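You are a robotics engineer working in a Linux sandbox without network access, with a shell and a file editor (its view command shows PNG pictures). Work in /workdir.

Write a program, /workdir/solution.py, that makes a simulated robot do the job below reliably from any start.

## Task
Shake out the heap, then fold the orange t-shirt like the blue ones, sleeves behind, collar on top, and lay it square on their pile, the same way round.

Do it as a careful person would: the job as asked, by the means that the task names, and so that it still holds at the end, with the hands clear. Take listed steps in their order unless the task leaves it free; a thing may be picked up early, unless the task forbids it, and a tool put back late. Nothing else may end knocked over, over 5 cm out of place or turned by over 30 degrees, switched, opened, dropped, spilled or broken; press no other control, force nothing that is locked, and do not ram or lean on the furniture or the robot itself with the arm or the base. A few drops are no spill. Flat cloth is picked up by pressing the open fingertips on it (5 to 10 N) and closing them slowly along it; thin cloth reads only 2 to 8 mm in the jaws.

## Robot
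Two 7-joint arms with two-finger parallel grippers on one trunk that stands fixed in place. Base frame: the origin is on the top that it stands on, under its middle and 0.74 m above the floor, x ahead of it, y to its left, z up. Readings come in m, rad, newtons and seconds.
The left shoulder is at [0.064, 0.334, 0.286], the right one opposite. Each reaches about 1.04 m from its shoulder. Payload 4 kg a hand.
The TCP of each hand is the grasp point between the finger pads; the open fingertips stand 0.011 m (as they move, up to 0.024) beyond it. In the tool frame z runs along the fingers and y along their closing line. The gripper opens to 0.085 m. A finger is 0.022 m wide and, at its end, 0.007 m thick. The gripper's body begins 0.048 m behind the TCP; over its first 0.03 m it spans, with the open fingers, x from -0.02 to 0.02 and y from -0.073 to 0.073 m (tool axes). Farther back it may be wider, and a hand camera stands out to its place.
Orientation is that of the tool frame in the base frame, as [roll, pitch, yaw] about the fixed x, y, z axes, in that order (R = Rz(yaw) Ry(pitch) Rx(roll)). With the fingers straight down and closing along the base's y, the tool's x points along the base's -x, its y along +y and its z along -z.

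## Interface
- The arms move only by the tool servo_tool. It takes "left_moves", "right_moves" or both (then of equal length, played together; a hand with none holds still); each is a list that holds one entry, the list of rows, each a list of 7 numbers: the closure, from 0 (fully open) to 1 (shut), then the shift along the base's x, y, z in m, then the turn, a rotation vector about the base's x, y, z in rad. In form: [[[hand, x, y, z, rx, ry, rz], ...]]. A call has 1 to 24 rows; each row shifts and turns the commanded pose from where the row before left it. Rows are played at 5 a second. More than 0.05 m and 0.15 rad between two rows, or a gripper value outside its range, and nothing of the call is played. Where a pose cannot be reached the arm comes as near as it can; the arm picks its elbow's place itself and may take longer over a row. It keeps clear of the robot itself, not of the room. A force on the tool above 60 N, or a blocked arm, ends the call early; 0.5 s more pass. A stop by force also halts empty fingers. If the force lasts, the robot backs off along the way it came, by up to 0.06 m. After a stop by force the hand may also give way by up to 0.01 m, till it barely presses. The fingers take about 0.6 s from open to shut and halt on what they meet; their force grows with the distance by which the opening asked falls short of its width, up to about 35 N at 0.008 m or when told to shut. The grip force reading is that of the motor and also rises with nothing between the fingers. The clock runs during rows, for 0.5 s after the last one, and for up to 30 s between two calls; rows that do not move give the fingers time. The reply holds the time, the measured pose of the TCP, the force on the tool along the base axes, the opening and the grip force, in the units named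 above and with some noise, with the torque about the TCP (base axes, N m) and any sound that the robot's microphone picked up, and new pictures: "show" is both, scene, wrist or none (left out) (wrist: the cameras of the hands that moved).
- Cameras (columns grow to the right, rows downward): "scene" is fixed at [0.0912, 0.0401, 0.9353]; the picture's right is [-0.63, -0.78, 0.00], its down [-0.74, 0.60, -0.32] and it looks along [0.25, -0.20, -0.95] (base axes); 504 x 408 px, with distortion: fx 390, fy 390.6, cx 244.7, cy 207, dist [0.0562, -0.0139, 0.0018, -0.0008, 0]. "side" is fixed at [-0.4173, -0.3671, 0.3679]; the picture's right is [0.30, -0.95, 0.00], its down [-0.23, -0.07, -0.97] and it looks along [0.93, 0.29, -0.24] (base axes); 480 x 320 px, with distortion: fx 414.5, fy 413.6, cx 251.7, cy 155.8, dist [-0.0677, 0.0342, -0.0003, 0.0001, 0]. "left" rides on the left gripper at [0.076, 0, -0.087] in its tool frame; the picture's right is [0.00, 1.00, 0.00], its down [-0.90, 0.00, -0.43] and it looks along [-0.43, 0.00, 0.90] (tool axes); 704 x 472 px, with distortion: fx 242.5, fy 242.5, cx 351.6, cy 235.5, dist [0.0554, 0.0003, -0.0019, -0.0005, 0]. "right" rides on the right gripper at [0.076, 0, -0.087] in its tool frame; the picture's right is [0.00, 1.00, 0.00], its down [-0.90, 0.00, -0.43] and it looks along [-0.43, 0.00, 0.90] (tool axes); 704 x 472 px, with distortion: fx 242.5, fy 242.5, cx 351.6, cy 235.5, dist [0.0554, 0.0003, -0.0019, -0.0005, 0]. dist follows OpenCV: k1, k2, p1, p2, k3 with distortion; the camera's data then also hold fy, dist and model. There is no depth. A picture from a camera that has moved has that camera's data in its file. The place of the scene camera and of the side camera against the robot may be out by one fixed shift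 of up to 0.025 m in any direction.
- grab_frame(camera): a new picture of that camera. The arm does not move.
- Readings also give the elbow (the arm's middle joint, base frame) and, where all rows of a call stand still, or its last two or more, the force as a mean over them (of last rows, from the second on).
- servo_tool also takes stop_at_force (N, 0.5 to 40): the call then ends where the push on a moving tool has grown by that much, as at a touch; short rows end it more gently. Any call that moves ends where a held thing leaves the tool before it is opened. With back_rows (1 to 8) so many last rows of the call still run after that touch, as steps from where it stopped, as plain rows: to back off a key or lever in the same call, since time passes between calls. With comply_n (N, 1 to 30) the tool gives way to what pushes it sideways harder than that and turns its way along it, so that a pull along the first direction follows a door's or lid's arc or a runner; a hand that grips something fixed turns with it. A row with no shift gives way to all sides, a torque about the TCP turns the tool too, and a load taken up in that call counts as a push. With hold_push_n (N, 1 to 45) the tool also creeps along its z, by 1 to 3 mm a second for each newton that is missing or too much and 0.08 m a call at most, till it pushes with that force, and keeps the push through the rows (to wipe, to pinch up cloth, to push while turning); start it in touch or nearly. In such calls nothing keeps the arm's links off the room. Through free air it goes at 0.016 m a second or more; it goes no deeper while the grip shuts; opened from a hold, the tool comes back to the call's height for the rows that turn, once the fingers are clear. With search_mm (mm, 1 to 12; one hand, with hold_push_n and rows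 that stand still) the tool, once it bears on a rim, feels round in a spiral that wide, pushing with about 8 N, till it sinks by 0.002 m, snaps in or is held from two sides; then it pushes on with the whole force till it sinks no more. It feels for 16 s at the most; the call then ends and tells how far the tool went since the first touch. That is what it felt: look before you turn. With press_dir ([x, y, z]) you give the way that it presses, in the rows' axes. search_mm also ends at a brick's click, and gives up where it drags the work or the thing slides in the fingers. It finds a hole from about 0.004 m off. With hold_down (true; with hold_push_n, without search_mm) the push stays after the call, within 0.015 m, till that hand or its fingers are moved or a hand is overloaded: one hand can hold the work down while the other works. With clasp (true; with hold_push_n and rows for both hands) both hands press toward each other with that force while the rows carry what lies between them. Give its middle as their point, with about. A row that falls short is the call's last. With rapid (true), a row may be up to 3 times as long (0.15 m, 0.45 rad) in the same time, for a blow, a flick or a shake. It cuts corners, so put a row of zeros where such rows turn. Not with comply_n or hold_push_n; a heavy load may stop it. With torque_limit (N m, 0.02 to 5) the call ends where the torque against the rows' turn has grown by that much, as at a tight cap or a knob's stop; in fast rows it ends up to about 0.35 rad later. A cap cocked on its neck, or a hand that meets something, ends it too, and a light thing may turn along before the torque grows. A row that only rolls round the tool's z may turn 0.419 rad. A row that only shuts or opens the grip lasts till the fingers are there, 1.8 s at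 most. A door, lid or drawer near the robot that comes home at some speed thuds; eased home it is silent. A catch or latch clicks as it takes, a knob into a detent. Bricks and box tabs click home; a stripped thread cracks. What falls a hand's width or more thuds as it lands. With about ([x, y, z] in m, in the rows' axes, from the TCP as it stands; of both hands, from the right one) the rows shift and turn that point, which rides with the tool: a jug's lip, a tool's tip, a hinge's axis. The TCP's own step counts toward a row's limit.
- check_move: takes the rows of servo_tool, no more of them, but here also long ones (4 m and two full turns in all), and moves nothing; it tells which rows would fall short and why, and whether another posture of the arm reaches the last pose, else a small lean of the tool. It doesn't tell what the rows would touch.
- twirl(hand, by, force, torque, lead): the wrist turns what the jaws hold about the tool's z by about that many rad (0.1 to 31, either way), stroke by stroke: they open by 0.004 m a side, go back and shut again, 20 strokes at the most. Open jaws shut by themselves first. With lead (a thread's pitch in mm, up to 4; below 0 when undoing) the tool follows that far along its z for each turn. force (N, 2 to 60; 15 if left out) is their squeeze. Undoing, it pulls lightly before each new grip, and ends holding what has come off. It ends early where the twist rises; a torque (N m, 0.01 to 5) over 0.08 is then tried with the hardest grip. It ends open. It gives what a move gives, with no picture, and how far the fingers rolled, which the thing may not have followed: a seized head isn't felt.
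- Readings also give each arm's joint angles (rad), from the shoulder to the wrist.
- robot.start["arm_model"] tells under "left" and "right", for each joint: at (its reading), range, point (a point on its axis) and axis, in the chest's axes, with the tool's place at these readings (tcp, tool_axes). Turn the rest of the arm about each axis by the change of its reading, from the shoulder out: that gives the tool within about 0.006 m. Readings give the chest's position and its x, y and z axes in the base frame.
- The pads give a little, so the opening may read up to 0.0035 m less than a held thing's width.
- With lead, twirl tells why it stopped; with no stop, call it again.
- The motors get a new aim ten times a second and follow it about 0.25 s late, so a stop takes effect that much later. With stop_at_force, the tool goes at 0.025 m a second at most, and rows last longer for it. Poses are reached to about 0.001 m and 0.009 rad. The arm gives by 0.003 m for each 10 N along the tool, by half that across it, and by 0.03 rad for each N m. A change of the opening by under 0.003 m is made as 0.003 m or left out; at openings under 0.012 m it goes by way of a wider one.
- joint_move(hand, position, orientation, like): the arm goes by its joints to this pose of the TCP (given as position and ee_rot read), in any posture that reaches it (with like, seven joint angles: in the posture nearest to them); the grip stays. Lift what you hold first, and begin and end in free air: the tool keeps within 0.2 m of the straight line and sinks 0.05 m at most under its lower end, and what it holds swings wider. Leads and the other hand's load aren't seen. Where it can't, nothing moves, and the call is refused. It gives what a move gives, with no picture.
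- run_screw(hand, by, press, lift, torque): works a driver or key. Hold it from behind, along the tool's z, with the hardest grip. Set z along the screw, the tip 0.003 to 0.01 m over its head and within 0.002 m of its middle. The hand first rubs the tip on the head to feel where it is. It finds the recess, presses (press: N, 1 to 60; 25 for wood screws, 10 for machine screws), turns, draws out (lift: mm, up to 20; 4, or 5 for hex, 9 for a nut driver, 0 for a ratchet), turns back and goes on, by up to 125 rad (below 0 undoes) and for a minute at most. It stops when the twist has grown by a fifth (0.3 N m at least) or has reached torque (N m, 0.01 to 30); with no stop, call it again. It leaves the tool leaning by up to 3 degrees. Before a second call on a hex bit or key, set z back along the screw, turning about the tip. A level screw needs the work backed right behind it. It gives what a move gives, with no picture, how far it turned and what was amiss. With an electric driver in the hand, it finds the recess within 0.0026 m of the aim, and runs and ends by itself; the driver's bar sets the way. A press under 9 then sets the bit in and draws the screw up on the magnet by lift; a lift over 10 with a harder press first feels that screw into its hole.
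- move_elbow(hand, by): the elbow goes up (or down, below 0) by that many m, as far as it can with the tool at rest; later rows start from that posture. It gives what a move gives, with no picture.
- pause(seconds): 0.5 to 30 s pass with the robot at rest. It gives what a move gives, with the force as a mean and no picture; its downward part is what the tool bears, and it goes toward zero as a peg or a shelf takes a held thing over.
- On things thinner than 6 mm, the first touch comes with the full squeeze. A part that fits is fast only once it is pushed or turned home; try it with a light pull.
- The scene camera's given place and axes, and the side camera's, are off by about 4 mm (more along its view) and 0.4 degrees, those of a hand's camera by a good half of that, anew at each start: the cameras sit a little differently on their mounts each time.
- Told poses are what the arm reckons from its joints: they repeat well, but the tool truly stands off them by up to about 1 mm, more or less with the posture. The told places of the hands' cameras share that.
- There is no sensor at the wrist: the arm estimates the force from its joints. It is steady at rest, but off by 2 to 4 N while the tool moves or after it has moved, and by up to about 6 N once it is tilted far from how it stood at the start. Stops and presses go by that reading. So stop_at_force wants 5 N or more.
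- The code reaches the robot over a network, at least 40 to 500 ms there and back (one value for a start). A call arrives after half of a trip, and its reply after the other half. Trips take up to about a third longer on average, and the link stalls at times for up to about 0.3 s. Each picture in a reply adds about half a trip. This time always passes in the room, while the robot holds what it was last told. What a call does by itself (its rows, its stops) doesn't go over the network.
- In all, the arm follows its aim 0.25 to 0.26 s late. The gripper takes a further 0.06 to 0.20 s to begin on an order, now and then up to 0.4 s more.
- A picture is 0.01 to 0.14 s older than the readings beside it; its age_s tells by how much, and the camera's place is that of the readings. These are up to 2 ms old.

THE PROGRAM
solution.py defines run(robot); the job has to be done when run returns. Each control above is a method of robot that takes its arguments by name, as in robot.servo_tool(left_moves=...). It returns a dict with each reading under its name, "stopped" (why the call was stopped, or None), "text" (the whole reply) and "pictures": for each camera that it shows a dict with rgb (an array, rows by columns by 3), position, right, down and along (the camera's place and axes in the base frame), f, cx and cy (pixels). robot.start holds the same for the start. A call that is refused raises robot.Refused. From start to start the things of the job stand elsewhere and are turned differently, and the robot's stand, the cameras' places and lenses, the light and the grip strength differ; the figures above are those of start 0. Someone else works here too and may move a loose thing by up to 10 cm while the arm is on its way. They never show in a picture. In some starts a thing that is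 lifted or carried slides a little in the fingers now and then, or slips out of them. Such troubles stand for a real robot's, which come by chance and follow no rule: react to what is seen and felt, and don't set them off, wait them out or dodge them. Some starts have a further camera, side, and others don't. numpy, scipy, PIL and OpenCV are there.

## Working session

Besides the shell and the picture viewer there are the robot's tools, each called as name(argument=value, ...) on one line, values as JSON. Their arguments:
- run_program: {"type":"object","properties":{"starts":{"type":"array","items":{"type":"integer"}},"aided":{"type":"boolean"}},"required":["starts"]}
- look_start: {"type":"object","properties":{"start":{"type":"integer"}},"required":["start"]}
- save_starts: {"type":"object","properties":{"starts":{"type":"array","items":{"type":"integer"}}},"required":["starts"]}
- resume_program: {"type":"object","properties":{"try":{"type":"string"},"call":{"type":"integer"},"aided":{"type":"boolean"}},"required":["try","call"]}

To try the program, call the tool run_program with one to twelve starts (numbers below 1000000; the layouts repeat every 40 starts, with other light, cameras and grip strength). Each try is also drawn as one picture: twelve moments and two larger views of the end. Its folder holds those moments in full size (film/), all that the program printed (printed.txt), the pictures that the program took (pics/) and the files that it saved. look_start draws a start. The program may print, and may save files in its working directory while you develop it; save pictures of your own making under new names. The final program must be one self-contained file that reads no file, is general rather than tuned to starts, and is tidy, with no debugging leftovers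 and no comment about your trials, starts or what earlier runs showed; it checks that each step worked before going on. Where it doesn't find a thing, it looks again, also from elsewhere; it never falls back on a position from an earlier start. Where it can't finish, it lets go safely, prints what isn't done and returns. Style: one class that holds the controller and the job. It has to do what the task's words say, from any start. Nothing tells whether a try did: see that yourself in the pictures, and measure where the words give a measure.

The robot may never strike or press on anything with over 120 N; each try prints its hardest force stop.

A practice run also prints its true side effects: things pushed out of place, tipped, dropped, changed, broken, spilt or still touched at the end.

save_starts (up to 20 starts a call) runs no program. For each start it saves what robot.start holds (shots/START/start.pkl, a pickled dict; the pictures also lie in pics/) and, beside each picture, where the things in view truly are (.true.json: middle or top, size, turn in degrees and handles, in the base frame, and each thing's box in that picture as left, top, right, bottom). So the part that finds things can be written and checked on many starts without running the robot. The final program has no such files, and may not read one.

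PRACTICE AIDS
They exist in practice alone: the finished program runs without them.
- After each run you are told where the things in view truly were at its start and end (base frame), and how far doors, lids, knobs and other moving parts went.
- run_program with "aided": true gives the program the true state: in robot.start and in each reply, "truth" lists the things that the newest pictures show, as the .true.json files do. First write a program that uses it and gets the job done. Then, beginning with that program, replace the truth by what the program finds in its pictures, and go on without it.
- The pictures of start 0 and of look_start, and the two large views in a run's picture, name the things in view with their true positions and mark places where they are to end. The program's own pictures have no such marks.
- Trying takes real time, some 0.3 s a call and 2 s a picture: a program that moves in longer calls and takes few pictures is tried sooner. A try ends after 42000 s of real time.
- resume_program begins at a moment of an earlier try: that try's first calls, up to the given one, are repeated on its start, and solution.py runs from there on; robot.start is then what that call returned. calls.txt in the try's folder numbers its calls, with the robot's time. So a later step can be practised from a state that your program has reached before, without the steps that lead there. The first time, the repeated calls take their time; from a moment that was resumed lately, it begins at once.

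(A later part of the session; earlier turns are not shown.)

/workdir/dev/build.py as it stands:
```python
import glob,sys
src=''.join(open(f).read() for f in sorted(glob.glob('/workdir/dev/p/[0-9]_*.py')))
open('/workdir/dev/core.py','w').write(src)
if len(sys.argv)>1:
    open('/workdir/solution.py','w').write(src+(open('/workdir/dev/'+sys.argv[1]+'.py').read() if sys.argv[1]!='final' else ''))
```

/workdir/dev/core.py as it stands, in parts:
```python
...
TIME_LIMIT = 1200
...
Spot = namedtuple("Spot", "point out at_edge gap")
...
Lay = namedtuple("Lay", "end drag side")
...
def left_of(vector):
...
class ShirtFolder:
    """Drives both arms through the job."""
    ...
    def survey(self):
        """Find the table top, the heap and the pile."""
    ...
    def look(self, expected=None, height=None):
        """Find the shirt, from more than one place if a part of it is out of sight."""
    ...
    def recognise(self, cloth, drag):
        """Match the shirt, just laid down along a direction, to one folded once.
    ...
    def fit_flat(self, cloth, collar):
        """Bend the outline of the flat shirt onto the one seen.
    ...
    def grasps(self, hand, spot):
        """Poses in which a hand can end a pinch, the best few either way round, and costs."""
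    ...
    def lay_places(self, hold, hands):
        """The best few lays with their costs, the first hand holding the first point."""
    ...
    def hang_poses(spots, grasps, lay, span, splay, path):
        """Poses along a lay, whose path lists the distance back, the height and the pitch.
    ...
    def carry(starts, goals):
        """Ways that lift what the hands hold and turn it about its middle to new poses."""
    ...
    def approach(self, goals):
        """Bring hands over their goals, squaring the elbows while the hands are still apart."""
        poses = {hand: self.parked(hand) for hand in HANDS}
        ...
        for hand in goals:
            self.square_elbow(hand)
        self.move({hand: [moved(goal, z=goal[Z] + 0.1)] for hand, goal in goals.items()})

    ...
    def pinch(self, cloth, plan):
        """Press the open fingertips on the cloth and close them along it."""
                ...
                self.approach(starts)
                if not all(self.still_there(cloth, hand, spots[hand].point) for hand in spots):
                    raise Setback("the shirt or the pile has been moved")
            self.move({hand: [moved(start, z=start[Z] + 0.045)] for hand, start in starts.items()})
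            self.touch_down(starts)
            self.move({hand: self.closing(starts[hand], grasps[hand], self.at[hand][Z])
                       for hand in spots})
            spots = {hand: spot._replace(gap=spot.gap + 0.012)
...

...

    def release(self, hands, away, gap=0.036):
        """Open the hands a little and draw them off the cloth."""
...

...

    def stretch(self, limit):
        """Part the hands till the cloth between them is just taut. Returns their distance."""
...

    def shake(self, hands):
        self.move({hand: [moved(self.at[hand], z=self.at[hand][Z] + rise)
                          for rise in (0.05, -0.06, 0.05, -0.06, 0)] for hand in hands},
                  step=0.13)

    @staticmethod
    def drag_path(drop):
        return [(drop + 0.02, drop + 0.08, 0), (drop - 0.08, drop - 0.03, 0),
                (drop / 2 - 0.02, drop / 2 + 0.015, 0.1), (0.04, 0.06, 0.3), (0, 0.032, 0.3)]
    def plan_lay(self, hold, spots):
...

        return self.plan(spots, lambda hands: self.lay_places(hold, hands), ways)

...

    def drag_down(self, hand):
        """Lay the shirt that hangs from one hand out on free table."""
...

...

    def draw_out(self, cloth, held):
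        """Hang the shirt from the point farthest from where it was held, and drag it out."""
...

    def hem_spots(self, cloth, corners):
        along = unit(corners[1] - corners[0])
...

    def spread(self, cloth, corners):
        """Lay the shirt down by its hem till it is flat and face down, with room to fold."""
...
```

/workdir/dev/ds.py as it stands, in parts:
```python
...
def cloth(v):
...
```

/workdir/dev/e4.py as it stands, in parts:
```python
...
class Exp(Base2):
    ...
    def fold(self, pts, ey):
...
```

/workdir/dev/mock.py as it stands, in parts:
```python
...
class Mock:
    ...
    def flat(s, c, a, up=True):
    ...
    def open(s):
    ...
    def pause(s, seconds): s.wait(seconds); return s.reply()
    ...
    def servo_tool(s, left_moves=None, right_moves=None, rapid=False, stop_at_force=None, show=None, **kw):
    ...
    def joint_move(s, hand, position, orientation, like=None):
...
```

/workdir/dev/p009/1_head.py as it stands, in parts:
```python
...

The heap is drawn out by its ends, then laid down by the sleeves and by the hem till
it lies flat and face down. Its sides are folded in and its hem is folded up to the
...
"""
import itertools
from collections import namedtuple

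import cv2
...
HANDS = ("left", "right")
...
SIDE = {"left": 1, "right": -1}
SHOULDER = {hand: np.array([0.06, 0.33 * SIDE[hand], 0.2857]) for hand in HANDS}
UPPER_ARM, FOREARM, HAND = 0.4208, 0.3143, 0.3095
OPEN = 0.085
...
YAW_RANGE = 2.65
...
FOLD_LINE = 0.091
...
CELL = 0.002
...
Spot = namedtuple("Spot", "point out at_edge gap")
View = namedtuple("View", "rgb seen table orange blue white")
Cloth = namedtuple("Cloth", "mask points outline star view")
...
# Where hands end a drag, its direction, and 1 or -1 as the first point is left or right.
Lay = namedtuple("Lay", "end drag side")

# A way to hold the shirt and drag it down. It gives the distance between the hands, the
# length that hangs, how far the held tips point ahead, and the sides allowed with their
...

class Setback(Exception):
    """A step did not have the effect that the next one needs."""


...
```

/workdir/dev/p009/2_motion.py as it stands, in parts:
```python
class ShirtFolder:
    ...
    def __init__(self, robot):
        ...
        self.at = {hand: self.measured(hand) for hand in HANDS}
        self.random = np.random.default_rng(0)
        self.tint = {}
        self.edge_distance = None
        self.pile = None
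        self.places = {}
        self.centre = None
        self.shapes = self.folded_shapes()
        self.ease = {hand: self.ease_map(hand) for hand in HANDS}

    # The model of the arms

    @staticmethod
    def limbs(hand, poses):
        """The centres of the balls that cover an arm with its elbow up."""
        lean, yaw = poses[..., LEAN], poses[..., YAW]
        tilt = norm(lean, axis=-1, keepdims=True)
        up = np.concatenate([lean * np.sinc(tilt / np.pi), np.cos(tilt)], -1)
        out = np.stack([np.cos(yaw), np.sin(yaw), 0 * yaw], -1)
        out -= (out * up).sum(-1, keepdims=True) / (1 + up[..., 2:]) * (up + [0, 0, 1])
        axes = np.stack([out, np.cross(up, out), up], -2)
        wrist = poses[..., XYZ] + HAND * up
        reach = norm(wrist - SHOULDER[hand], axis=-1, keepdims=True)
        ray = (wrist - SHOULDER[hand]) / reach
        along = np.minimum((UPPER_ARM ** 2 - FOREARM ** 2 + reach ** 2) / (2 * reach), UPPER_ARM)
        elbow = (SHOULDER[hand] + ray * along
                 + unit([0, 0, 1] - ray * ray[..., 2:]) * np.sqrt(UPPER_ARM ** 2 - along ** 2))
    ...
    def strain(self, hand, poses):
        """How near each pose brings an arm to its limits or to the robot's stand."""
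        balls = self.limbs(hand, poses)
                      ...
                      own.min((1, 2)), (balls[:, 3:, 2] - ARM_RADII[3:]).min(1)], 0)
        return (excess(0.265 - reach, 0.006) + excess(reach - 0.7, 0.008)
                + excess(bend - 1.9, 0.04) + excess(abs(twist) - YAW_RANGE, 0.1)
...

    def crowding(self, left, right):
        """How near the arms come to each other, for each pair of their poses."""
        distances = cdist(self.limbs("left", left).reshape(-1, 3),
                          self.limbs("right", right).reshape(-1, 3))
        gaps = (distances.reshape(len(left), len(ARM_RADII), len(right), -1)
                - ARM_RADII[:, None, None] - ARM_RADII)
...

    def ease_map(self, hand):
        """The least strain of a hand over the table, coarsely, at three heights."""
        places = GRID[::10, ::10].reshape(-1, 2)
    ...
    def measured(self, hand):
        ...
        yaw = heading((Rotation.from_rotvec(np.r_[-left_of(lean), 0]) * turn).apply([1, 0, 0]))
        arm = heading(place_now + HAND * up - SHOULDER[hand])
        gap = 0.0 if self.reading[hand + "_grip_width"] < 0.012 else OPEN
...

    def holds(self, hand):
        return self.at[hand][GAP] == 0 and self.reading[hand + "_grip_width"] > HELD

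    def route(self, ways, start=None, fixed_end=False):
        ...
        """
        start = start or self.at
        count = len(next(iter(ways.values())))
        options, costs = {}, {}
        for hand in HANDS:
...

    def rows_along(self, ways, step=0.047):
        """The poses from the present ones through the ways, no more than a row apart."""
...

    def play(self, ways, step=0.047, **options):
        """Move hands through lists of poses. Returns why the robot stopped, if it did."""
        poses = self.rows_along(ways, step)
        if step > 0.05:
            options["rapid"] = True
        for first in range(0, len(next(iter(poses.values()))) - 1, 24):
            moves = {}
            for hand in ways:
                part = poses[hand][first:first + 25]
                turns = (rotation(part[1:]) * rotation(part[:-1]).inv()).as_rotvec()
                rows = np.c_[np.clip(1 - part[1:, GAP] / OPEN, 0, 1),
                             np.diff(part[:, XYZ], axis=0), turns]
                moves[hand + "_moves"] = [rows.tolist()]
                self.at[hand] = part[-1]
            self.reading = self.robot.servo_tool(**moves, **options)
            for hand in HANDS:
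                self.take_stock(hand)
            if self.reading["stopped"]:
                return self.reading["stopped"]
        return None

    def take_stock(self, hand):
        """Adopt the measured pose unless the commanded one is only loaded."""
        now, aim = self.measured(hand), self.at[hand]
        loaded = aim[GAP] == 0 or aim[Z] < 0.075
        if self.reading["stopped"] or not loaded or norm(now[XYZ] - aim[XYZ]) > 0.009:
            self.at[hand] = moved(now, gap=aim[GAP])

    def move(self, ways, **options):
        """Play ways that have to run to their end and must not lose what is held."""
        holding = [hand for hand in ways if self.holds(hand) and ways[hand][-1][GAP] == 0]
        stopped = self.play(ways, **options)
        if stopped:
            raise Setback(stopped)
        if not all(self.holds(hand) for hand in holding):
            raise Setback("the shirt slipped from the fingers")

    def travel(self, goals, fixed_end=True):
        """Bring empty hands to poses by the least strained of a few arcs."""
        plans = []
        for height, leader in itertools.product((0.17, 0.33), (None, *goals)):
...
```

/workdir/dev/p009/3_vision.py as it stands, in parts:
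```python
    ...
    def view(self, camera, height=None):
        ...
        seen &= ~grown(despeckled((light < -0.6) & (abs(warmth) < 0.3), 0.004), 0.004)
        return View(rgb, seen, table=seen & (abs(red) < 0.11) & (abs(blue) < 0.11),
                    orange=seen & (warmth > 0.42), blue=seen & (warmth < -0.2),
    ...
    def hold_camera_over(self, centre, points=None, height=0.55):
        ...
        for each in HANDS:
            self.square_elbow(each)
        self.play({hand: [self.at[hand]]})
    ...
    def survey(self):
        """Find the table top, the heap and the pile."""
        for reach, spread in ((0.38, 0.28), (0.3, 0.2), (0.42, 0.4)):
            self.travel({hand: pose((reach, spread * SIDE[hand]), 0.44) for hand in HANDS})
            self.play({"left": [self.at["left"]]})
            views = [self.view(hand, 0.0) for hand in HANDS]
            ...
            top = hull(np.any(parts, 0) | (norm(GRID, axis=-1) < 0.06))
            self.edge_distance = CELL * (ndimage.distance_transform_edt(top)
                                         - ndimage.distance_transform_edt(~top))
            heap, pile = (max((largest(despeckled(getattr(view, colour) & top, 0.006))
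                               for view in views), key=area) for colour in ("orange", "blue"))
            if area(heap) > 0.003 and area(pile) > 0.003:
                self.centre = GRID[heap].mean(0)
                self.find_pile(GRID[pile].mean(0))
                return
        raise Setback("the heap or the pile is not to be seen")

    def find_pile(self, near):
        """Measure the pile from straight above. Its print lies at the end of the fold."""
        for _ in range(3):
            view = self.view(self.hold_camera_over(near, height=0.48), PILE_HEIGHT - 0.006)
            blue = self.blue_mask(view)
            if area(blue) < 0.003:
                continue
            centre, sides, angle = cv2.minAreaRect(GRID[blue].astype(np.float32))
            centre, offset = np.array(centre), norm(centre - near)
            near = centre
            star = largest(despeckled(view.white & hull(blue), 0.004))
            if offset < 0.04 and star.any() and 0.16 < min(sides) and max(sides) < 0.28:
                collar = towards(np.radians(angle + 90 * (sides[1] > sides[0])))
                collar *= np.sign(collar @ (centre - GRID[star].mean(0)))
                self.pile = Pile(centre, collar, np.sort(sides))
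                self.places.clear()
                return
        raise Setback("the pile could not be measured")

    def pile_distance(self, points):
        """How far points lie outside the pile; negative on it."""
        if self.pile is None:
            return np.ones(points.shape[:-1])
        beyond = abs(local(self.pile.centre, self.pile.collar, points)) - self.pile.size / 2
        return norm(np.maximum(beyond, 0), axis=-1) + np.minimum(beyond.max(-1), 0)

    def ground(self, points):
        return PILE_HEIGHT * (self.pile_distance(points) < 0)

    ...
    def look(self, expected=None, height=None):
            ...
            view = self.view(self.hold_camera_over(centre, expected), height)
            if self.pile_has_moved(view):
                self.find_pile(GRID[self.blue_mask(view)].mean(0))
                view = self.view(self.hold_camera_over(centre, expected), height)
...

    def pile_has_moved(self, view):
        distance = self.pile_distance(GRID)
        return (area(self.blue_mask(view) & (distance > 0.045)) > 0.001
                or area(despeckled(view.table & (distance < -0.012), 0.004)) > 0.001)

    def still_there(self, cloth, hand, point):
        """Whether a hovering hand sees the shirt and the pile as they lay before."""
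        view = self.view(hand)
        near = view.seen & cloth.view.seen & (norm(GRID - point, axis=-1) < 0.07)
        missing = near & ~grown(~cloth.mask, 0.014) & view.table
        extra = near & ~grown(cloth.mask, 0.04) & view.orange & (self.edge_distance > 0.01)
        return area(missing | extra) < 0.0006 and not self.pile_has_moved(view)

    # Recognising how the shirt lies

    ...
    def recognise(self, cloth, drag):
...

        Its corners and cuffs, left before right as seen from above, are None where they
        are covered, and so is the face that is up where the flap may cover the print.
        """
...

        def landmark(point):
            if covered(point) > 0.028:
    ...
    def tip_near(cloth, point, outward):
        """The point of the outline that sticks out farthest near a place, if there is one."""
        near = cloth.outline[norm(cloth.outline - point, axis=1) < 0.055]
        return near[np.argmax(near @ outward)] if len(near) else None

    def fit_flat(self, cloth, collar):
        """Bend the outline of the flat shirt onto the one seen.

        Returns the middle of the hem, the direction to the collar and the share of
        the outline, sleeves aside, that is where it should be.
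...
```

```bash
cd /workdir; python3 - <<'E'
import re
def sub(f,a,b,cnt=1):
    s=open(f).read(); assert s.count(a)>=1,(f,a); open(f,'w').write(s.replace(a,b,cnt))
def between(f,a,b,new):
    s=open(f).read(); i=s.index(a); j=s.index(b,i) if b else len(s); open(f,'w').write(s[:i]+new+s[j:])
H='dev/p/1_head.py'
between(H,'The heap is drawn','"""\nimport','''The heap is drawn out by its ends, then laid down by the sleeves and by the hem till it
lies flat and face down. Its sides are folded in. Hung from its shoulders, it is then
laid on the pile hem first, out to the far edge and back, so that the collar ends on top.
''')
sub(H,'import itertools\n','import itertools\nimport re\n')
sub(H,'View = namedtuple("View", "rgb seen table orange blue white")','View = namedtuple("View", "rgb warmth seen table orange blue white")')
sub(H,'''Lay = namedtuple("Lay", "end drag side")
''','''Lay = namedtuple("Lay", "end drag side")
Laid = namedtuple("Laid", "hold lay held")
''')
between(H,'# A way to hold','\n\nclass Setback','''# A way to hold the shirt and drag it down. It gives the most distance between the hands,
# the length that hangs, how far the held tips point ahead, and the sides allowed with their
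# costs. The rest is in the lay's axes, for side 1: the boxes that need free table (half
# width, front, rear, weight), and the pairs of points to be pinched later, by any hands
# (`pinches`) or by the left and the right one (`handed`).
Hold = namedtuple("Hold", "span drop splay sides boxes pinches handed")
BY_ONE_TIP = Hold(
    0.0, 0.46, 1.57, sides=((1, 0),),
    boxes=((0.05, -0.05, -0.3, 0.1), (0.05, -0.33, -0.47, 0.3)),
    pinches=(((0, 0), (0, -0.44)), ((0.04, 0), (0.04, -0.35)), ((-0.04, 0), (-0.04, -0.35))),
    handed=())
BY_THE_ENDS = Hold(
    0.48, 0.27, 0.0, sides=((1, 0), (-1, 0)),
    boxes=((0.23, 0.01, -0.1, 0.03), (0.13, -0.14, -0.29, 0.05)),
    pinches=(((-0.22, -0.02), (0.1, -0.28)), ((-0.1, -0.28), (0.22, -0.02))), handed=())
BY_THE_SLEEVES = Hold(
    0.44, 0.3, 0.0, sides=((1, 0), (-1, 4)),
    boxes=((0.21, 0.01, -0.04, 0.02), (0.15, -0.08, -0.22, 0.03), (0.16, -0.27, -0.32, 0.2)),
    pinches=(), handed=(((-0.135, -0.27), (0.135, -0.27)),))
BY_THE_HEM = Hold(
    0.305, 0.4, 0.8, sides=((-1, 0),),
    boxes=((0.1, 0.02, -0.37, 0.3), (0.155, 0.02, -0.33, 0.06), (0.21, -0.25, -0.32, 0.02),
           (0.05, -0.395, -0.395, 0.3)),
    pinches=(((0.13, 0), (0.175, -0.28)), ((-0.13, 0), (-0.175, -0.28))),
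    handed=(((-0.072, -0.36), (0.072, -0.36)),))
TO_CHANGE_HANDS = Hold(
    0.305, 0.4, 0.8, sides=((1, 2), (-1, 0)),
    boxes=((0.15, 0.02, -0.08, 0.2), (0.15, -0.12, -0.3, 0.02), (0.05, -0.38, -0.38, 0.02)),
    pinches=(), handed=(((-0.14, 0), (0.14, 0)),))
BY_THE_SHOULDERS = Hold(
    0.15, 0.41, None, sides=((1, 0),),
    boxes=((0.1, 0.04, -0.38, 0.3), (0.15, 0, -0.38, 0.03)),
    pinches=(((0.12, -0.06), (0.12, -0.36)), ((-0.12, -0.06), (-0.12, -0.36))),
    handed=(((-0.072, 0), (0.072, 0)),))
''')
open(H,'a').write('''

def subdivided(starts, ways, step, turn):
    """Poses from the starts through the ways, no more than a step and a turn apart."""
    full = {hand: np.vstack([starts[hand], way]) for hand, way in ways.items()}
    counts = 0
    for way in full.values():
        change = np.diff(way, axis=0)
        tilt = norm(change[:, LEAN], axis=1)
        swing = np.hypot(abs(change[:, YAW]) + 0.45 * tilt, tilt)
        counts = np.maximum(counts, np.maximum(norm(change[:, XYZ], axis=1) / step, swing / turn))
    times = np.concatenate([index + np.linspace(0, 1, int(count) + 2)[1:]
                            for index, count in enumerate(counts)])
    return {hand: np.stack([np.interp(times, np.arange(len(way)), column) for column in way.T], 1)
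            for hand, way in full.items()}
''')
M='dev/p/2_motion.py'
between(M,'        self.random =','\n    # The model','''        self.tint = {}
        self.edge_distance = np.ones(GRID.shape[:2])
        self.ease = None
        self.pile = None
        self.places = {}
        self.shapes = self.folded_shapes()
        self.centre = None
        self.lays = []
        self.last = None
        self.doubted = False
''')
sub(M,'"""How near each pose brings an arm to its limits or to the robot\'s stand."""','"""How near each pose brings an arm to its limits, the stand or the room around."""')
between(M,'        return (excess(0.265','\n    def crowding','''        in_plan = balls[:, IN_HAND, XY]
        astray = ARM_RADII[IN_HAND] + np.minimum(
            -lookup(self.edge_distance, in_plan) - 0.035,
            norm(in_plan - SHOULDER[hand][XY], axis=-1) - 0.46)
        return (excess(0.265 - reach, 0.006) + excess(reach - 0.7, 0.008)
                + excess(bend - 1.9, 0.04) + excess(abs(twist) - YAW_RANGE, 0.1)
                + excess(0.17 - norm(arm, axis=1), 0.02) + excess(abs(heading(arm)) - 1.7, 0.1)
                + excess(0.028 - gap, 0.007) + excess(0.012 - gap, 0.0007)
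                + excess(astray.max(1), 0.007))
''')
between(M,'        gaps = (distances.reshape','\n    def ease_map','''        gap = (distances.reshape(len(left), len(ARM_RADII), len(right), -1)
               - ARM_RADII[:, None, None] - ARM_RADII).min((1, 3))
        crossing = np.minimum(tangle(left[:, None, XY], right[:, XY]), 12)
        return excess(0.035 - gap, 0.008) + excess(0.012 - gap, 0.0007) + crossing
''')
between(M,'        arm = heading(place_now','\n    def holds','''        rough = (heading(place_now + HAND * up - SHOULDER[hand])
                 - SIDE[hand] * self.reading[hand + "_joint angles"][6])
        gap = 0.0 if self.reading[hand + "_grip_width"] < 0.012 else OPEN
        return pose(place_now[XY], place_now[Z], rough + wrap(yaw - rough), lean, gap)
''')
sub(M,'''        start = start or self.at
''','''        start = start or self.at
        ways = subdivided(start, ways, 0.14, 0.8)
''')
between(M,'    def rows_along','    @staticmethod\n    def parked','''    def play(self, ways, step=0.047, **options):
        """Move hands through lists of poses. Returns why they did not arrive, if so.

        A call ends at a row that falls short; the rest is played from where the hands are.
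        """
        if step > 0.05:
            options["rapid"] = True
        patience = 5
        while len(next(iter(ways.values()))):
            ways = subdivided(self.at, ways, step, 0.42 if step > 0.05 else 0.14)
            moves = {}
            for hand, way in ways.items():
                part = np.vstack([self.at[hand], way[:24]])
                turns = (rotation(part[1:]) * rotation(part[:-1]).inv()).as_rotvec()
                rows = np.c_[np.clip(1 - part[1:, GAP] / OPEN, 0, 1),
                             np.diff(part[:, XYZ], axis=0), turns]
                moves[hand + "_moves"] = [rows.tolist()]
            self.reading = self.robot.servo_tool(**moves, **options)
            short = re.search(r"out of reach.*?row (\\d+)", self.reading["text"])
            done = int(short[1]) if short else len(rows)
            aims = {hand: way[done - 1] for hand, way in ways.items()}
            self.at.update(aims)
            self.take_stock(bool(short or self.reading["stopped"]))
            if self.reading["stopped"]:
                return self.reading["stopped"]
            ways = {hand: way[done:] for hand, way in ways.items()}
            if short:
                patience -= 1
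                miss = max(norm(self.at[hand][XYZ] - aims[hand][XYZ]) for hand in ways)
                if not patience or miss > (0.04 if len(ways[hand]) else 0.012):
                    return "an arm cannot go that way"
                self.raise_elbows()
        return None

    def take_stock(self, cut_short=False):
        """Adopt the measured poses, except where the commanded one is only loaded."""
        for hand, aim in self.at.items():
            now = self.measured(hand)
            loaded = aim[GAP] == 0 or aim[Z] < 0.075
            if cut_short or not loaded or norm(now[XYZ] - aim[XYZ]) > 0.009:
                self.at[hand] = moved(now, gap=aim[GAP])

    def move(self, ways, **options):
        """Play ways that have to run to their end and must not lose what is held."""
        holding = [hand for hand in ways if self.holds(hand) and ways[hand][-1][GAP] == 0]
        stopped = self.play(ways, **options)
        if stopped:
            raise Setback(stopped)
        if not all(self.holds(hand) for hand in holding):
            raise Setback("the shirt slipped from the fingers")

    def arc(self, hand, goal, turning, tuck, height, leader):
        """A way round the shoulder, drawn in to `tuck`, after the leader's if there is one."""
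        ends = np.array([self.at[hand], goal])
        arms = ends[:, XY] - SHOULDER[hand][XY]
        shares = np.linspace(0, 1, 7)
        if leader:
            shares = np.clip(np.linspace(0, 1.6, 10) - 0.6 * (hand != leader), 0, 1)
        radii = np.interp(shares, (0, 1), norm(arms, axis=1))
        radii -= np.maximum(radii - tuck, 0) * np.interp(shares, (0, 0.3, 0.7, 1), (0, 1, 1, 0))
        angles = np.interp(shares, (0, 1), heading(arms))
        way = ends[0] + shares[:, None] * (goal - ends[0])
        return np.vstack([moved(
            way, SHOULDER[hand][XY] + radii[:, None] * towards(angles), np.maximum(way[:, Z], height),
            angles + np.interp(shares, turning, ends[:, YAW] - heading(arms)), gap=goal[GAP]), goal])

    def travel(self, goals, fixed_end=True):
        """Bring empty hands to poses by the least strained of some arcs, or by the next best."""
        arcs = list(itertools.product(((0, 1), (0, 0.4), (0.6, 1)), (1.0, 0.33), (0.17, 0.33),
                                      (None, *goals) if len(goals) == 2 else (None,)))
        for _ in range(3):
            self.raise_elbows()
            plans = []
            for arc in arcs:
                cost, ways = self.route({hand: self.arc(hand, goal, *arc)
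                                         for hand, goal in goals.items()}, fixed_end=fixed_end)
                plans.append((cost + 0.1 * len(plans), arc, ways))
                if min(plan[0] for plan in plans) < 2 + 0.5 * len(plans):
                    break
            _, arc, ways = min(plans, key=lambda plan: plan[0])
            stopped = self.play(ways, step=0.11)
            if not stopped:
                return
            arcs.remove(arc)
        raise Setback(stopped)

    def raise_elbows(self):
        """Undo the drift of the elbows from their upright planes, with the hands at rest."""
        for hand in HANDS:
            if norm(self.limbs(hand, self.at[hand])[-5] - self.reading[hand + "_elbow"]) > 0.06:
                try:
                    self.reading = self.robot.move_elbow(hand=hand, by=0.2)
                except self.robot.Refused:
                    continue
                self.take_stock()

    def square_arm(self, hand):
        """Unwind the joints of an arm, in free air, to the posture that the model assumes."""
        if abs(self.reading[hand + "_joint angles"][2]) < 0.3:
            return
        here = self.at[hand]
        balls = self.limbs(hand, here) - SHOULDER[hand]
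        arm = heading(balls[7])
        here = moved(here, yaw=np.clip(here[YAW], arm - 2.8, arm + 2.8))
        upper, fore, tool = (np.arctan2(link[XY] @ towards(arm), link[Z]) for link in
                             (balls[-5], balls[7] - balls[-5], balls[0] - balls[7]))
        like = [-SIDE[hand] * arm, upper, 0, wrap(fore - upper), 0, wrap(tool - fore),
                SIDE[hand] * (arm - here[YAW])]
        try:
            self.reading = self.robot.joint_move(
                hand=hand, position=here[XYZ].tolist(), like=[float(q) for q in like],
                orientation=rotation(here).as_euler("xyz").tolist())
        except self.robot.Refused:
            return
        self.take_stock()

''')
V='dev/p/3_vision.py'
sub(V,'return View(rgb, seen, table','return View(rgb, warmth, seen, table')
sub(V,'self.square_elbow(each)','self.square_arm(each)')
sub(V,'''        """Find the table top, the heap and the pile."""
''','''        """Find the table top, the heap and the pile."""
        for hand in HANDS:
            self.square_arm(hand)
''')
between(V,'            self.edge_distance = CELL','    def pile_distance','''            heap, pile = (max((largest(despeckled(getattr(view, colour) & top, 0.006))
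                               for view in views), key=area) for colour in ("orange", "blue"))
            if area(heap) > 0.003 and area(pile) > 0.003:
                self.edge_distance = CELL * (ndimage.distance_transform_edt(top)
                                             - ndimage.distance_transform_edt(~top))
                self.ease = {hand: self.ease_map(hand) for hand in HANDS}
                self.centre = GRID[heap].mean(0)
                if self.find_pile(GRID[pile].mean(0)):
                    return
        raise Setback("the heap or the pile is not to be seen")

    def find_pile(self, near):
        """Measure the pile from straight above, unless a part of it is covered.

        Its print lies at the end of the fold, opposite the collar.
        """
        for _ in range(3):
            view = self.view(self.hold_camera_over(near, height=0.48), PILE_HEIGHT - 0.006)
            blue = self.blue_mask(view)
            if area(blue) < 0.003:
                continue
            centre, sides, angle = cv2.minAreaRect(GRID[blue].astype(np.float32))
            centre, offset = np.array(centre), norm(centre - near)
            near = centre
            star = largest(despeckled(view.white & hull(blue), 0.004))
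            if offset < 0.04:
                if not (star.any() and 0.175 < min(sides) < 0.21 < max(sides) < 0.26):
                    return False
                collar = towards(np.radians(angle + 90 * (sides[1] > sides[0])))
                collar *= np.sign(collar @ (centre - GRID[star].mean(0)))
                self.pile = Pile(centre, collar, np.sort(sides))
                self.places.clear()
                return True
        return False

''')
sub(V,'''            if self.pile_has_moved(view):
''','''            if not attempt and self.pile_has_moved(view):
''')
between(V,'    def pile_has_moved','    # Recognising','''    def pile_has_moved(self, view):
        distance = self.pile_distance(GRID)
        return area(self.blue_mask(view)) > 0.003 and (
            area(self.blue_mask(view) & (distance > 0.045)) > 0.001
            or area(despeckled(view.table & (distance < -0.025), 0.004)) > 0.001)

    def still_there(self, cloth, hand, point):
        """Whether a hovering hand sees the shirt where it lay before."""
        view = self.view(hand)
        inside = ~grown(~cloth.mask, 0.02) & (norm(GRID - point, axis=-1) < 0.2)
        return area(despeckled(inside & (view.table | view.blue), 0.004)) < 0.0005

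''')
between(V,'        def landmark(point):','    @staticmethod\n    def folded(','''        def landmarks(points, least, most):
            found = []
            for point in points:
                inside = point + 0.06 * unit(np.array([0, 0.23]) - point)
                tip = self.tip_near(cloth, at(point), unit(at(point) - at(inside)))
                if tip is None or covered(point) > 0.028:
                    return None
                found.append(tip)
            return found if least < norm(found[0] - found[1]) < most else None

        face_up = None if covered(STAR) > 0 else False
        if starred or self.print_peeps_out(cloth):
            face_up = bool((STAR - origin) @ normal < 0.02)
        return Shape(match[index, turn], face_up,
                     landmarks(CORNERS, 0.27, 0.345), landmarks(CUFFS, 0.15, 0.5))

    def print_peeps_out(self, cloth):
        inside = ~grown(~cloth.mask, 0.008) & (self.edge_distance > 0.02) & ~cloth.view.table
        warmth = cloth.view.warmth[inside & cloth.view.seen]
        return np.sum(warmth < 0.55 * np.median(warmth)) >= 6

''')
sub(V,'''        Its corners and cuffs, left before right as seen from above, are None where they
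        are covered, and so is the face that is up where the flap may cover the print.''','''        Its corners and its cuffs, left before right as seen from above, are None where one
        is covered, and so is the face that is up where the flap may cover the print.''')
between(V,'        near = cloth.outline[norm(cloth.outline - point','\n    def fit_flat','''        near = cloth.outline[norm(cloth.outline - point, axis=1) < 0.055]
        if not len(near):
            return None
        tip = near[np.argmax(near @ outward)]
        sharp = area(norm(cloth.points - tip, axis=1) < 0.03) < 0.38 * np.pi * 0.03 ** 2
        return tip if sharp else None
''')
sub(V,'"""The point of the outline that sticks out farthest near a place, if there is one."""','"""The point of the outline that sticks out farthest near a place, if it is a tip."""')
open(V,'a').write('''    @staticmethod
    def fit_strip(cloth, flat):
        """The axes of the shirt with its sides folded in, and the share of it that is even."""
        x, y = local(flat.hem, flat.ahead, cloth.points).T
        rows = np.linspace(y.min() + 0.04, y.max() - 0.07, 14)
        edges = np.array([np.percentile(x[abs(y - row) < 0.004], (0, 100)) for row in rows])
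        slope, offset = np.polyfit(rows, edges.mean(1), 1)
        hem = np.percentile(y, 2) - 0.004
        even = abs(np.ptp(edges, axis=1) - 2 * FOLD_LINE - 0.006) < 0.028
        return Flat(place(flat.hem, flat.ahead, (offset + slope * hem, hem)),
                    unit(place(0, flat.ahead, (slope, 1))),
                    even.mean() * (abs(y.max() - hem - LENGTH) < 0.04))

''')
E
tail -30 dev/p/3_vision.py | head -20; head -c 200 dev/p/4_plan.py; tail -5 dev/p/1_head.py | cat -A | tail -3
```

```text
        rigid = np.linalg.lstsq(basis(samples), start, rcond=None)[0]
        terms, stiffness = rigid, np.diag([0, 0.02, 0.02, 0.05, 0.05])
        for reach in np.geomspace(0.04, 0.008, 40):
            guess = basis(samples) @ terms
            distances = cdist(guess, cloth.outline)
            nearest, miss = cloth.outline[distances.argmin(1)], distances.min(1)
            visible = (lookup(self.edge_distance, guess) > 0.004) & lookup(cloth.view.seen, guess)
            weighted = basis(samples).T * visible / (1 + (miss / reach) ** 4)
            prior = terms * [[1], [1], [1], [0], [0]]
            terms = np.linalg.solve(weighted @ basis(samples) + stiffness,
                                    weighted @ nearest + stiffness @ prior)
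        hem, waist, neck = basis(np.array([(0, 0), (0, 0.13), (0, LENGTH)])) @ terms
        ahead = unit(neck - waist)
        sizes = norm(terms[1:3], axis=1)
        share = np.mean(miss[visible] < 0.012) * (0.9 < sizes.min() and sizes.max() < 1.1)
        return Flat(neck + ahead * ((hem - neck) @ ahead), ahead, share)

    @staticmethod
    def fit_strip(cloth, flat):
        """The axes of the shirt with its sides folded in, and the share of it that is even."""
    # Planning

    def footing(self, points):
        """A penalty for fingertips at the table's edge, at the pile's edge or by the stand."""
        from_pile = self.pile_distance(points)
        re                            for index, count in enumerate(counts)])$
    return {hand: np.stack([np.interp(times, np.arange(len(way)), column) for column in way.T], 1)$
            for hand, way in full.items()}$
```

```bash
cd /workdir; cat > dev/ed.py <<'E'
def sub(f,a,b,cnt=1):
    s=open(f).read(); assert s.count(a)>=1,(f,a); open(f,'w').write(s.replace(a,b,cnt))
def between(f,a,b,new):
    s=open(f).read(); i=s.index(a); j=s.index(b,i) if b else len(s); open(f,'w').write(s[:i]+new+s[j:])
H,M,V,P,D,J=('/workdir/dev/p/'+n+'.py' for n in ('1_head','2_motion','3_vision','4_plan','5_hand','6_job'))
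E
python3 - <<'E'
import sys; sys.path.insert(0,'dev')
from ed import *
sub(H,'Laid = namedtuple("Laid", "hold lay held")','Laid = namedtuple("Laid", "hold lay")')
sub(M,'''        self.doubted = False
''','''        self.setbacks = 0
        self.random = np.random.default_rng(0)
''')
between(M,'            ways = {hand: way[done:]','        return None\n\n    def take_stock','''            ways = {hand: way[done:] for hand, way in ways.items()}
            left_over = len(next(iter(ways.values())))
            if short:
                patience -= 1
                miss = max(norm(self.at[hand][XYZ] - aims[hand][XYZ]) for hand in ways)
                if not patience or miss > (0.04 if left_over else 0.012):
                    return "an arm cannot go that way"
                self.raise_elbows()
''')
sub(M,'''        patience = 5
        while len(next(iter(ways.values()))):''','''        patience, left_over = 5, True
        while left_over:''')
sub(D,'self.square_elbow(hand)','self.square_arm(hand)')
sub(D,'squaring the elbows while','squaring the arms while')
between(D,'''                if not all(self.still_there''','            self.move({hand: [moved(start, z=start[Z] + 0.045)]','''                if not all(self.still_there(cloth, hand, spots[hand].point) for hand in spots):
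                    if area(self.look(cloth.outline).mask ^ cloth.mask) > 0.25 * area(cloth.mask):
                        raise Setback("the shirt has been moved")
                    self.approach(starts)
                self.last = None
''')
between(D,'    def release(','    def stretch(','''    def release(self, aways, gap=0.036):
        """Open hands a little and draw them off the cloth, each by its own way."""
        steps = ((0, 0.0015, 1 / 3), (0, 0.003, 2 / 3), (0, 0.0045, 1), (0.3, 0.01, 1),
                 (0.6, 0.017, 1), (1, 0.06, 1), (1, 0.1, 1))
        self.play({hand: [moved(self.at[hand], self.at[hand][XY] + share * away,
                                self.at[hand][Z] + rise, gap=opening * gap)
                          for share, rise, opening in steps] for hand, away in aways.items()})

    def follow(self, ways, step=0.047):
        """Take what the hands hold along their ways, and over the pile where they cross it."""
        ways = subdivided(self.at, self.route(ways)[1], step, 0.14)
        for way in ways.values():
            floor = np.interp(self.pile_distance(way[:, XY]), (0.03, 0.065), (PILE_HEIGHT + 0.032, 0))
            way[:, Z] = np.maximum(way[:, Z], floor)
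        self.move(ways)

''')
between(D,'    def shake(','    @staticmethod\n    def drag_path','''    def shake(self, hands):
        z = self.at[hands[0]][Z]
        top = np.clip(0.5, z, z + 0.05)
        self.move({hand: [moved(self.at[hand], z=height)
                          for height in (top, top - 0.11, top, top - 0.11, z)] for hand in hands},
                  step=0.13)

''')
between(D,'        return self.plan(spots, lambda hands: self.lay_places','    def drag_down','''        def choices(hands):
            return [(cost + 6 * sum(laid.lay is lay for laid in self.lays), lay)
                    for cost, lay in self.lay_places(hold, hands)]

        return self.plan(spots, choices, ways)

    def lay(self, cloth, hold, plan):
        """Pick the shirt up, shake it out and drag it down. Returns it as it then lies."""
        self.lays.append(Laid(hold, plan.choice))
        self.pinch(cloth, plan)
        hands, lay, path = list(plan.spots), plan.choice, self.drag_path(hold.drop)
        span = min(norm(self.at[hands[0]][XY] - self.at[hands[-1]][XY]), hold.span)
        hung = self.hang_poses(plan.spots, plan.grasps, lay, span, hold.splay, path)
        self.follow(self.carry(self.at, {hand: way[0] for hand, way in hung.items()}))
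        self.raise_elbows()
        if hold != BY_THE_SHOULDERS:
            if len(hands) == 2:
                span = self.stretch(hold.span)
            self.shake(hands)
        down = self.hang_poses(plan.spots, plan.grasps, lay, span, hold.splay, path[1:])
        inward = {hand: 0.005 * unit(lay.end - way[-1, XY]) for hand, way in down.items()}
        for hand in hands:
            down[hand][-1, XY] += inward[hand]
        self.follow(down)
        self.release({hand: 0.012 * lay.drag + inward[hand] for hand in hands})
        self.last = self.lays[-1]
        return self.look(place(lay.end, lay.drag, [
            (x, y) for x in (-hold.span / 2, hold.span / 2) for y in (0.02, -hold.drop)]))

    def let_go(self, lay_out=True):
        """Bring down whatever the hands still hold, and open them."""
        hands = [hand for hand in HANDS if self.holds(hand)]
        empty = [hand for hand in HANDS if hand not in hands]
        if empty:
            self.play({hand: [moved(self.at[hand], z=self.at[hand][Z] + rise, gap=0.05)
                              for rise in (0.01, 0.02, 0.05)] for hand in empty})
        if hands:
            if lay_out and len(hands) == 1 and self.at[hands[0]][Z] > 0.09:
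                self.drag_down(hands[0])
            places = np.array([self.at[hand][XY] for hand in hands])
            z = 0.04 + PILE_HEIGHT * (self.pile_distance(places).min() < 0.04)
            self.play(self.route({hand: [moved(self.at[hand], z=z, lean=(0, 0))]
                                  for hand in hands})[1])
            self.release(dict.fromkeys(hands, np.zeros(2)), gap=0.06)

''')
between(J,'    def draw_out','    def hem_spots','')
between(J,'    def spread(',None,'''    def lays_since(self, holds):
        """The holds used since the last of some kinds."""
        return list(itertools.takewhile(lambda hold: hold not in holds,
                                        (laid.hold for laid in reversed(self.lays))))

    def offers(self, cloth):
        """The ways to take the shirt next, each with a cost for the work that then remains.

        What hangs lowest from any point is a corner or a cuff, and what hangs lowest from
        that lies diagonally opposite. Held by these ends, the shirt opens but for one fold.
        """
        hold, lay = self.last or (None, None)
        held = cloth.points.mean(0) if lay is None else lay.end + 0.3 * bool(hold.span) * lay.drag
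        tips = self.tips(cloth, held)[:5]
        for tip in tips:
            shorter = norm(tips[0] - held) - norm(tip - held)
            yield 200 + 300 * shorter, BY_ONE_TIP, [self.tip(cloth, tip, 0.016)]
        if lay is None:
            return

        first = self.tips(cloth, tips[0])[0]
        ends = first, self.tips(cloth, first)[0]
        used = self.lays_since([BY_ONE_TIP])
        shape = self.recognise(cloth, lay.drag) if hold.span else None
        if shape is None or shape.match > 0.87:
            tries = len(self.lays_since([BY_THE_ENDS]))
            if norm(ends[0] - ends[1]) > 0.475 - 0.008 * max(tries - 3, 0) * (shape is None):
                yield (100 + 40 * used.count(BY_THE_ENDS), BY_THE_ENDS,
                       [self.tip(cloth, end) for end in ends])
        if shape is None:
            return

        face_up = shape.face_up
        if face_up is None:
            face_up = hold == BY_THE_SLEEVES and lay.side < 0
        order = slice(None, None, -1 if face_up else 1)
        if shape.cuffs and shape.match > 0.87:
            yield (45 + 40 * used.count(BY_THE_SLEEVES), BY_THE_SLEEVES,
                   [self.tip(cloth, cuff, 0.022, 0.06) for cuff in shape.cuffs[order]])
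        if shape.corners:
            just_held = (hold in (BY_THE_HEM, TO_CHANGE_HANDS)
                         and norm(np.mean(shape.corners, 0) - lay.end) < 0.05)
            if shape.match > (0.84 if just_held else 0.87):
                clean = hold != BY_THE_ENDS or (shape.match > 0.93 and area(cloth.mask) > 0.098)
                cost = 22 * used.count(BY_THE_HEM) + 70 * (not clean)
                spots = self.hem_spots(cloth, shape.corners[order])
                yield cost, BY_THE_HEM, spots
                yield cost + 30 + 30 * used.count(TO_CHANGE_HANDS), TO_CHANGE_HANDS, spots

    def choose_lay(self, cloth):
        """The cheapest offer and its plan. Setbacks blur the costs, so as not to recur."""
        offers = [(cost + self.random.uniform(0, 10 * self.setbacks), hold, spots)
                  for cost, hold, spots in self.offers(cloth)]
        least, best = np.inf, None
        for cost, hold, spots in sorted(offers, key=lambda offer: offer[0]):
            if cost + 5 < least:
                plan = self.plan_lay(hold, spots)
                if plan.spots and cost + plan.cost < least:
                    least, best = cost + plan.cost, (hold, plan)
        if best is None:
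            raise Setback("the shirt lies out of reach")
        return best

    def spread(self):
        """Shake the shirt out and lay it down till it is flat and face down, with room to fold."""
        cloth = self.look()
        while self.reading["t"] < TIME_LIMIT:
            hold, plan = self.choose_lay(cloth)
            cloth = self.lay(cloth, hold, plan)
            if hold == BY_THE_HEM:
                flat = self.fit_flat(cloth, -plan.choice.drag)
                if self.is_flat(cloth, flat) and self.can_fold(cloth, flat):
                    return cloth, flat
        raise Setback("the shirt does not lie flat")

    def is_flat(self, cloth, flat):
        """Whether the shirt lies face down with both sleeves out, judged less strictly in time."""
        leniency = min(self.lays_since([BY_ONE_TIP]).count(BY_THE_HEM) - 1, 3)
        x = local(flat.hem, flat.ahead, cloth.points)[:, 0]
        return (area(cloth.star) < 0.0003 and flat.share > 0.92 - 0.03 * leniency
                and min(x.max(), -x.min()) > 0.175 - 0.005 * leniency)

    def can_fold(self, cloth, flat):
        plans = [self.plan_side(cloth, flat, side) for side in (1, -1)]
        plans.append(self.plan_stack(flat, 0.072, LENGTH - 0.048, LENGTH))
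        return all(plan and plan.spots for plan in plans)

    # Folding

    @staticmethod
    def edge_spot(origin, ahead, point, out, gap=0.036):
        """A spot at an edge, given in axes of its own."""
        return Spot(place(origin, ahead, point), heading(place(0, ahead, out)), True, gap)

    @staticmethod
    def swing(spots, grasps, targets):
        """Ways that take pinched spots through upright arcs to their targets."""
        shares = np.linspace(0, 1, 9)[1:]
        ways = {}
        for (hand, spot), target in zip(spots.items(), targets):
            grasp, line = grasps[hand], target - spot.point
            ways[hand] = moved(
                np.tile(grasp, (8, 1)),
                grasp[XY] + np.outer(1 - np.cos(np.pi * shares), target - grasp[XY]) / 2,
                grasp[Z] + (0.04 - grasp[Z]) * shares + 0.35 * norm(line) * np.sin(np.pi * shares),
                lean=np.outer(1 - shares, grasp[LEAN]) + 0.3 * np.outer(shares, unit(line)))
        return ways

    def plan_side(self, cloth, flat, side):
        """How to fold in what lies beyond the fold line on one side; None if nothing does."""
        x, y = (local(flat.hem, flat.ahead, cloth.points) * (side, 1)).T
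        beyond = x > FOLD_LINE + 0.022
        rows = []
        if np.sum(beyond & (y < 0.2)) > 10:
            rows.append(max(y[beyond].min(), -0.005) + 0.022)
        if np.sum(beyond & (y >= 0.2)) > 10:
            rows.append(y[np.argmax((x + 0.4 * y) * beyond * (y >= 0.2))] - 0.024)
        if not rows:
            return None
        points = np.array([(x[abs(y - row) < 0.008].max() - 0.026, row) for row in rows])
        points[:, 0] = np.maximum(points[:, 0], FOLD_LINE + 0.005)
        if len(rows) == 2 and rows[1] - rows[0] < 0.13:
            points = points[1:]
        spots = [self.edge_spot(flat.hem, flat.ahead, point * (side, 1), (side, 0))
                 for point in points]
        targets = place(flat.hem, flat.ahead,
                        np.c_[2 * FOLD_LINE - points[:, 0], points[:, 1]] * (side, 1))
        return self.plan(spots, lambda hands: [(0, targets)], self.swing)

    def fold_sides(self, cloth, flat):
        """Fold both sides in, with their sleeves. Returns the strip that is left, and its axes."""
        for side in (1, -1) * 3:
            plan = self.plan_side(cloth, flat, side)
            if plan is None:
                continue
            self.pinch(cloth, plan)
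            try:
                self.follow(self.swing(plan.spots, self.at, plan.choice))
                self.release(dict.fromkeys(plan.spots, 0.012 * side * left_of(flat.ahead)), 0.03)
            except Setback:
                self.let_go(lay_out=False)
            cloth = self.look(place(flat.hem, flat.ahead, [(0, 0), (0, LENGTH)]))
        strip = self.fit_strip(cloth, flat)
        if strip.share < 0.9 or area(cloth.star) > 0.001:
            raise Setback("the sides are not folded in evenly")
        return cloth, strip

    # Stacking

    def stack_path(self, row, neck):
        """The path of the shoulders, pinched at a row of the strip, as it is laid on the pile.

        The hem lands where it leaves just enough cloth to reach the far edge and, from
        there, the near one.
        """
        edge = self.pile.size[1] / 2
        landing, end = neck - 3 * edge - 0.02, edge - (neck - row) + 0.012
        path = [(landing, row + 0.075, 0), (landing, row + 0.045, 0), (-edge - 0.022, row - 0.135, 0),
                (-edge + 0.045, row - 0.17, 0), (end - 0.075, 0.143, -0.1), (end - 0.03, 0.083, -0.2),
                (end, 0.04, -0.3)]
        return np.array(path) + (0, PILE_HEIGHT, 0)

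    def stack_ways(self, spots, grasps, choice):
        """Ways that peel the strip off the table, carry it to the pile and lay it down."""
        path, peel = choice
        span = norm(grasps["left"][XY] - grasps["right"][XY]) + 0.004
        down = self.hang_poses(spots, grasps, Lay(self.pile.centre, -self.pile.collar, 1),
                               span, None, path)
        shares, rises = np.array([(0, 0.06), (0.6, 0.55), (1, 1)]).T
        up = {hand: moved(np.tile(grasp, (3, 1)), grasp[XY] + np.outer(shares, peel),
                          grasp[Z] + rises * (path[0, 1] - grasp[Z]))
              for hand, grasp in grasps.items()}
        over = self.carry({hand: up[hand][-1] for hand in HANDS},
                          {hand: down[hand][0] for hand in HANDS})
        return {hand: np.vstack([up[hand], over[hand][2:-1], down[hand]]) for hand in HANDS}

    def plan_stack(self, strip, column, row, neck):
        spots = [self.edge_spot(strip.hem, strip.ahead, (x, row), (0, 1), 0.054)
                 for x in (-column, column)]
        path = self.stack_path(row, neck)
        choices = [(cost, (path, -peel * strip.ahead)) for cost, peel in ((0, 0.26), (3, 0.18), (7, 0.1))]
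        return self.plan(spots, lambda hands: choices, self.stack_ways)

    def stack(self, cloth, strip):
        """Hang the strip from its shoulders and fold it in half as it is laid on the pile."""
        x, y = local(strip.hem, strip.ahead, cloth.points).T
        column = np.clip(abs(np.percentile(x[y > y.max() - 0.09], (1, 99))).mean() - 0.022,
                         0.066, 0.078)
        row = np.mean([y[abs(x - at) < 0.008].max() for at in (-column, column)]) - 0.038
        self.find_pile(self.pile.centre)
        plan = self.plan_stack(strip, column, row, y.max())
        self.pinch(cloth, plan)
        ways, count = self.stack_ways(plan.spots, self.at, plan.choice), len(plan.choice[0]) - 1
        self.follow({hand: way[:-count] for hand, way in ways.items()}, step=0.04)
        self.raise_elbows()
        self.reading = self.robot.pause(seconds=1.0)
        self.follow({hand: way[-count:] for hand, way in ways.items()}, step=0.033)
        self.leave_stack()

    def leave_stack(self):
        self.release(dict.fromkeys(HANDS, 0.015 * self.pile.collar), gap=0.04)

    def look_at_pile(self):
        corners = np.array([(-0.5, -0.5), (0.5, 0.5)]) * self.pile.size
        return self.look(place(self.pile.centre, self.pile.collar, corners), PILE_HEIGHT + 0.012)

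    def is_neat(self, cloth):
        """Whether the shirt covers the pile, print up, with nothing sticking out."""
        points = local(self.pile.centre, self.pile.collar, cloth.points)
        low, high = np.percentile(points, (1, 99), axis=0)
        misses = np.r_[low + self.pile.size / 2, high - self.pile.size / 2]
        beside = self.blue_mask(cloth.view) & ~grown(cloth.mask, 0.03)
        return (abs(misses).max() < 0.02 and abs(high - low - self.pile.size).max() < 0.022
                and (np.maximum(low - points, points - high) < 0.013).all()
                and area(cloth.star) > 0.001 and area(beside) < 0.0005)

    def take_back(self, cloth):
        """Lay the shirt from the pile back on the table by its shoulders."""
        pile = self.pile
        x, y = local(pile.centre, pile.collar, cloth.points).T
        row = min(y[abs(abs(x) - 0.068) < 0.008].max() - 0.055, 0.052)
        plan = self.plan_lay(BY_THE_SHOULDERS, [
            self.edge_spot(pile.centre, pile.collar, (column, row), (0, 1), 0.042)
            for column in (0.068, -0.068)])
        cloth = self.lay(cloth, BY_THE_SHOULDERS, plan)
        lay, self.last = plan.choice, None
        hem = local(lay.end, lay.drag, cloth.points)[:, 1].min()
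        return cloth, Flat(lay.end + hem * lay.drag, lay.drag, 1)

    def do_job(self):
        if self.pile is None:
            self.survey()
        cloth, flat = self.spread()
        for tries_left in (2, 1, 0):
            self.stack(*self.fold_sides(cloth, flat))
            cloth = self.look_at_pile()
            if self.is_neat(cloth):
                return
            if not tries_left or self.reading["t"] > TIME_LIMIT:
                raise Setback("the shirt does not lie square on the pile")
            cloth, flat = self.take_back(cloth)

    def work(self):
        """Do the job, starting over after a setback for as long as there is time."""
        while True:
            try:
                self.do_job()
                break
            except (Setback, self.robot.Refused, ValueError) as setback:
                self.let_go()
                self.setbacks += 1
                if self.reading["t"] > TIME_LIMIT or self.setbacks > 20:
                    print(f"The shirt is not neatly folded on the pile: {setback}.")
                    break
        self.play({hand: [moved(here, z=max(here[Z], 0.25))] for hand, here in self.at.items()})


def run(robot):
    ShirtFolder(robot).work()
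''')
s=open(M).read()
if not s.startswith('\n\n'): open(M,'w').write('\n'+s)
E
python3 dev/build.py; python3 -m pyflakes dev/core.py 2>&1 | head; python3 -c "import sys; sys.path.insert(0,'dev'); import core"
```

```text
python3.13: No module named pyflakes
```

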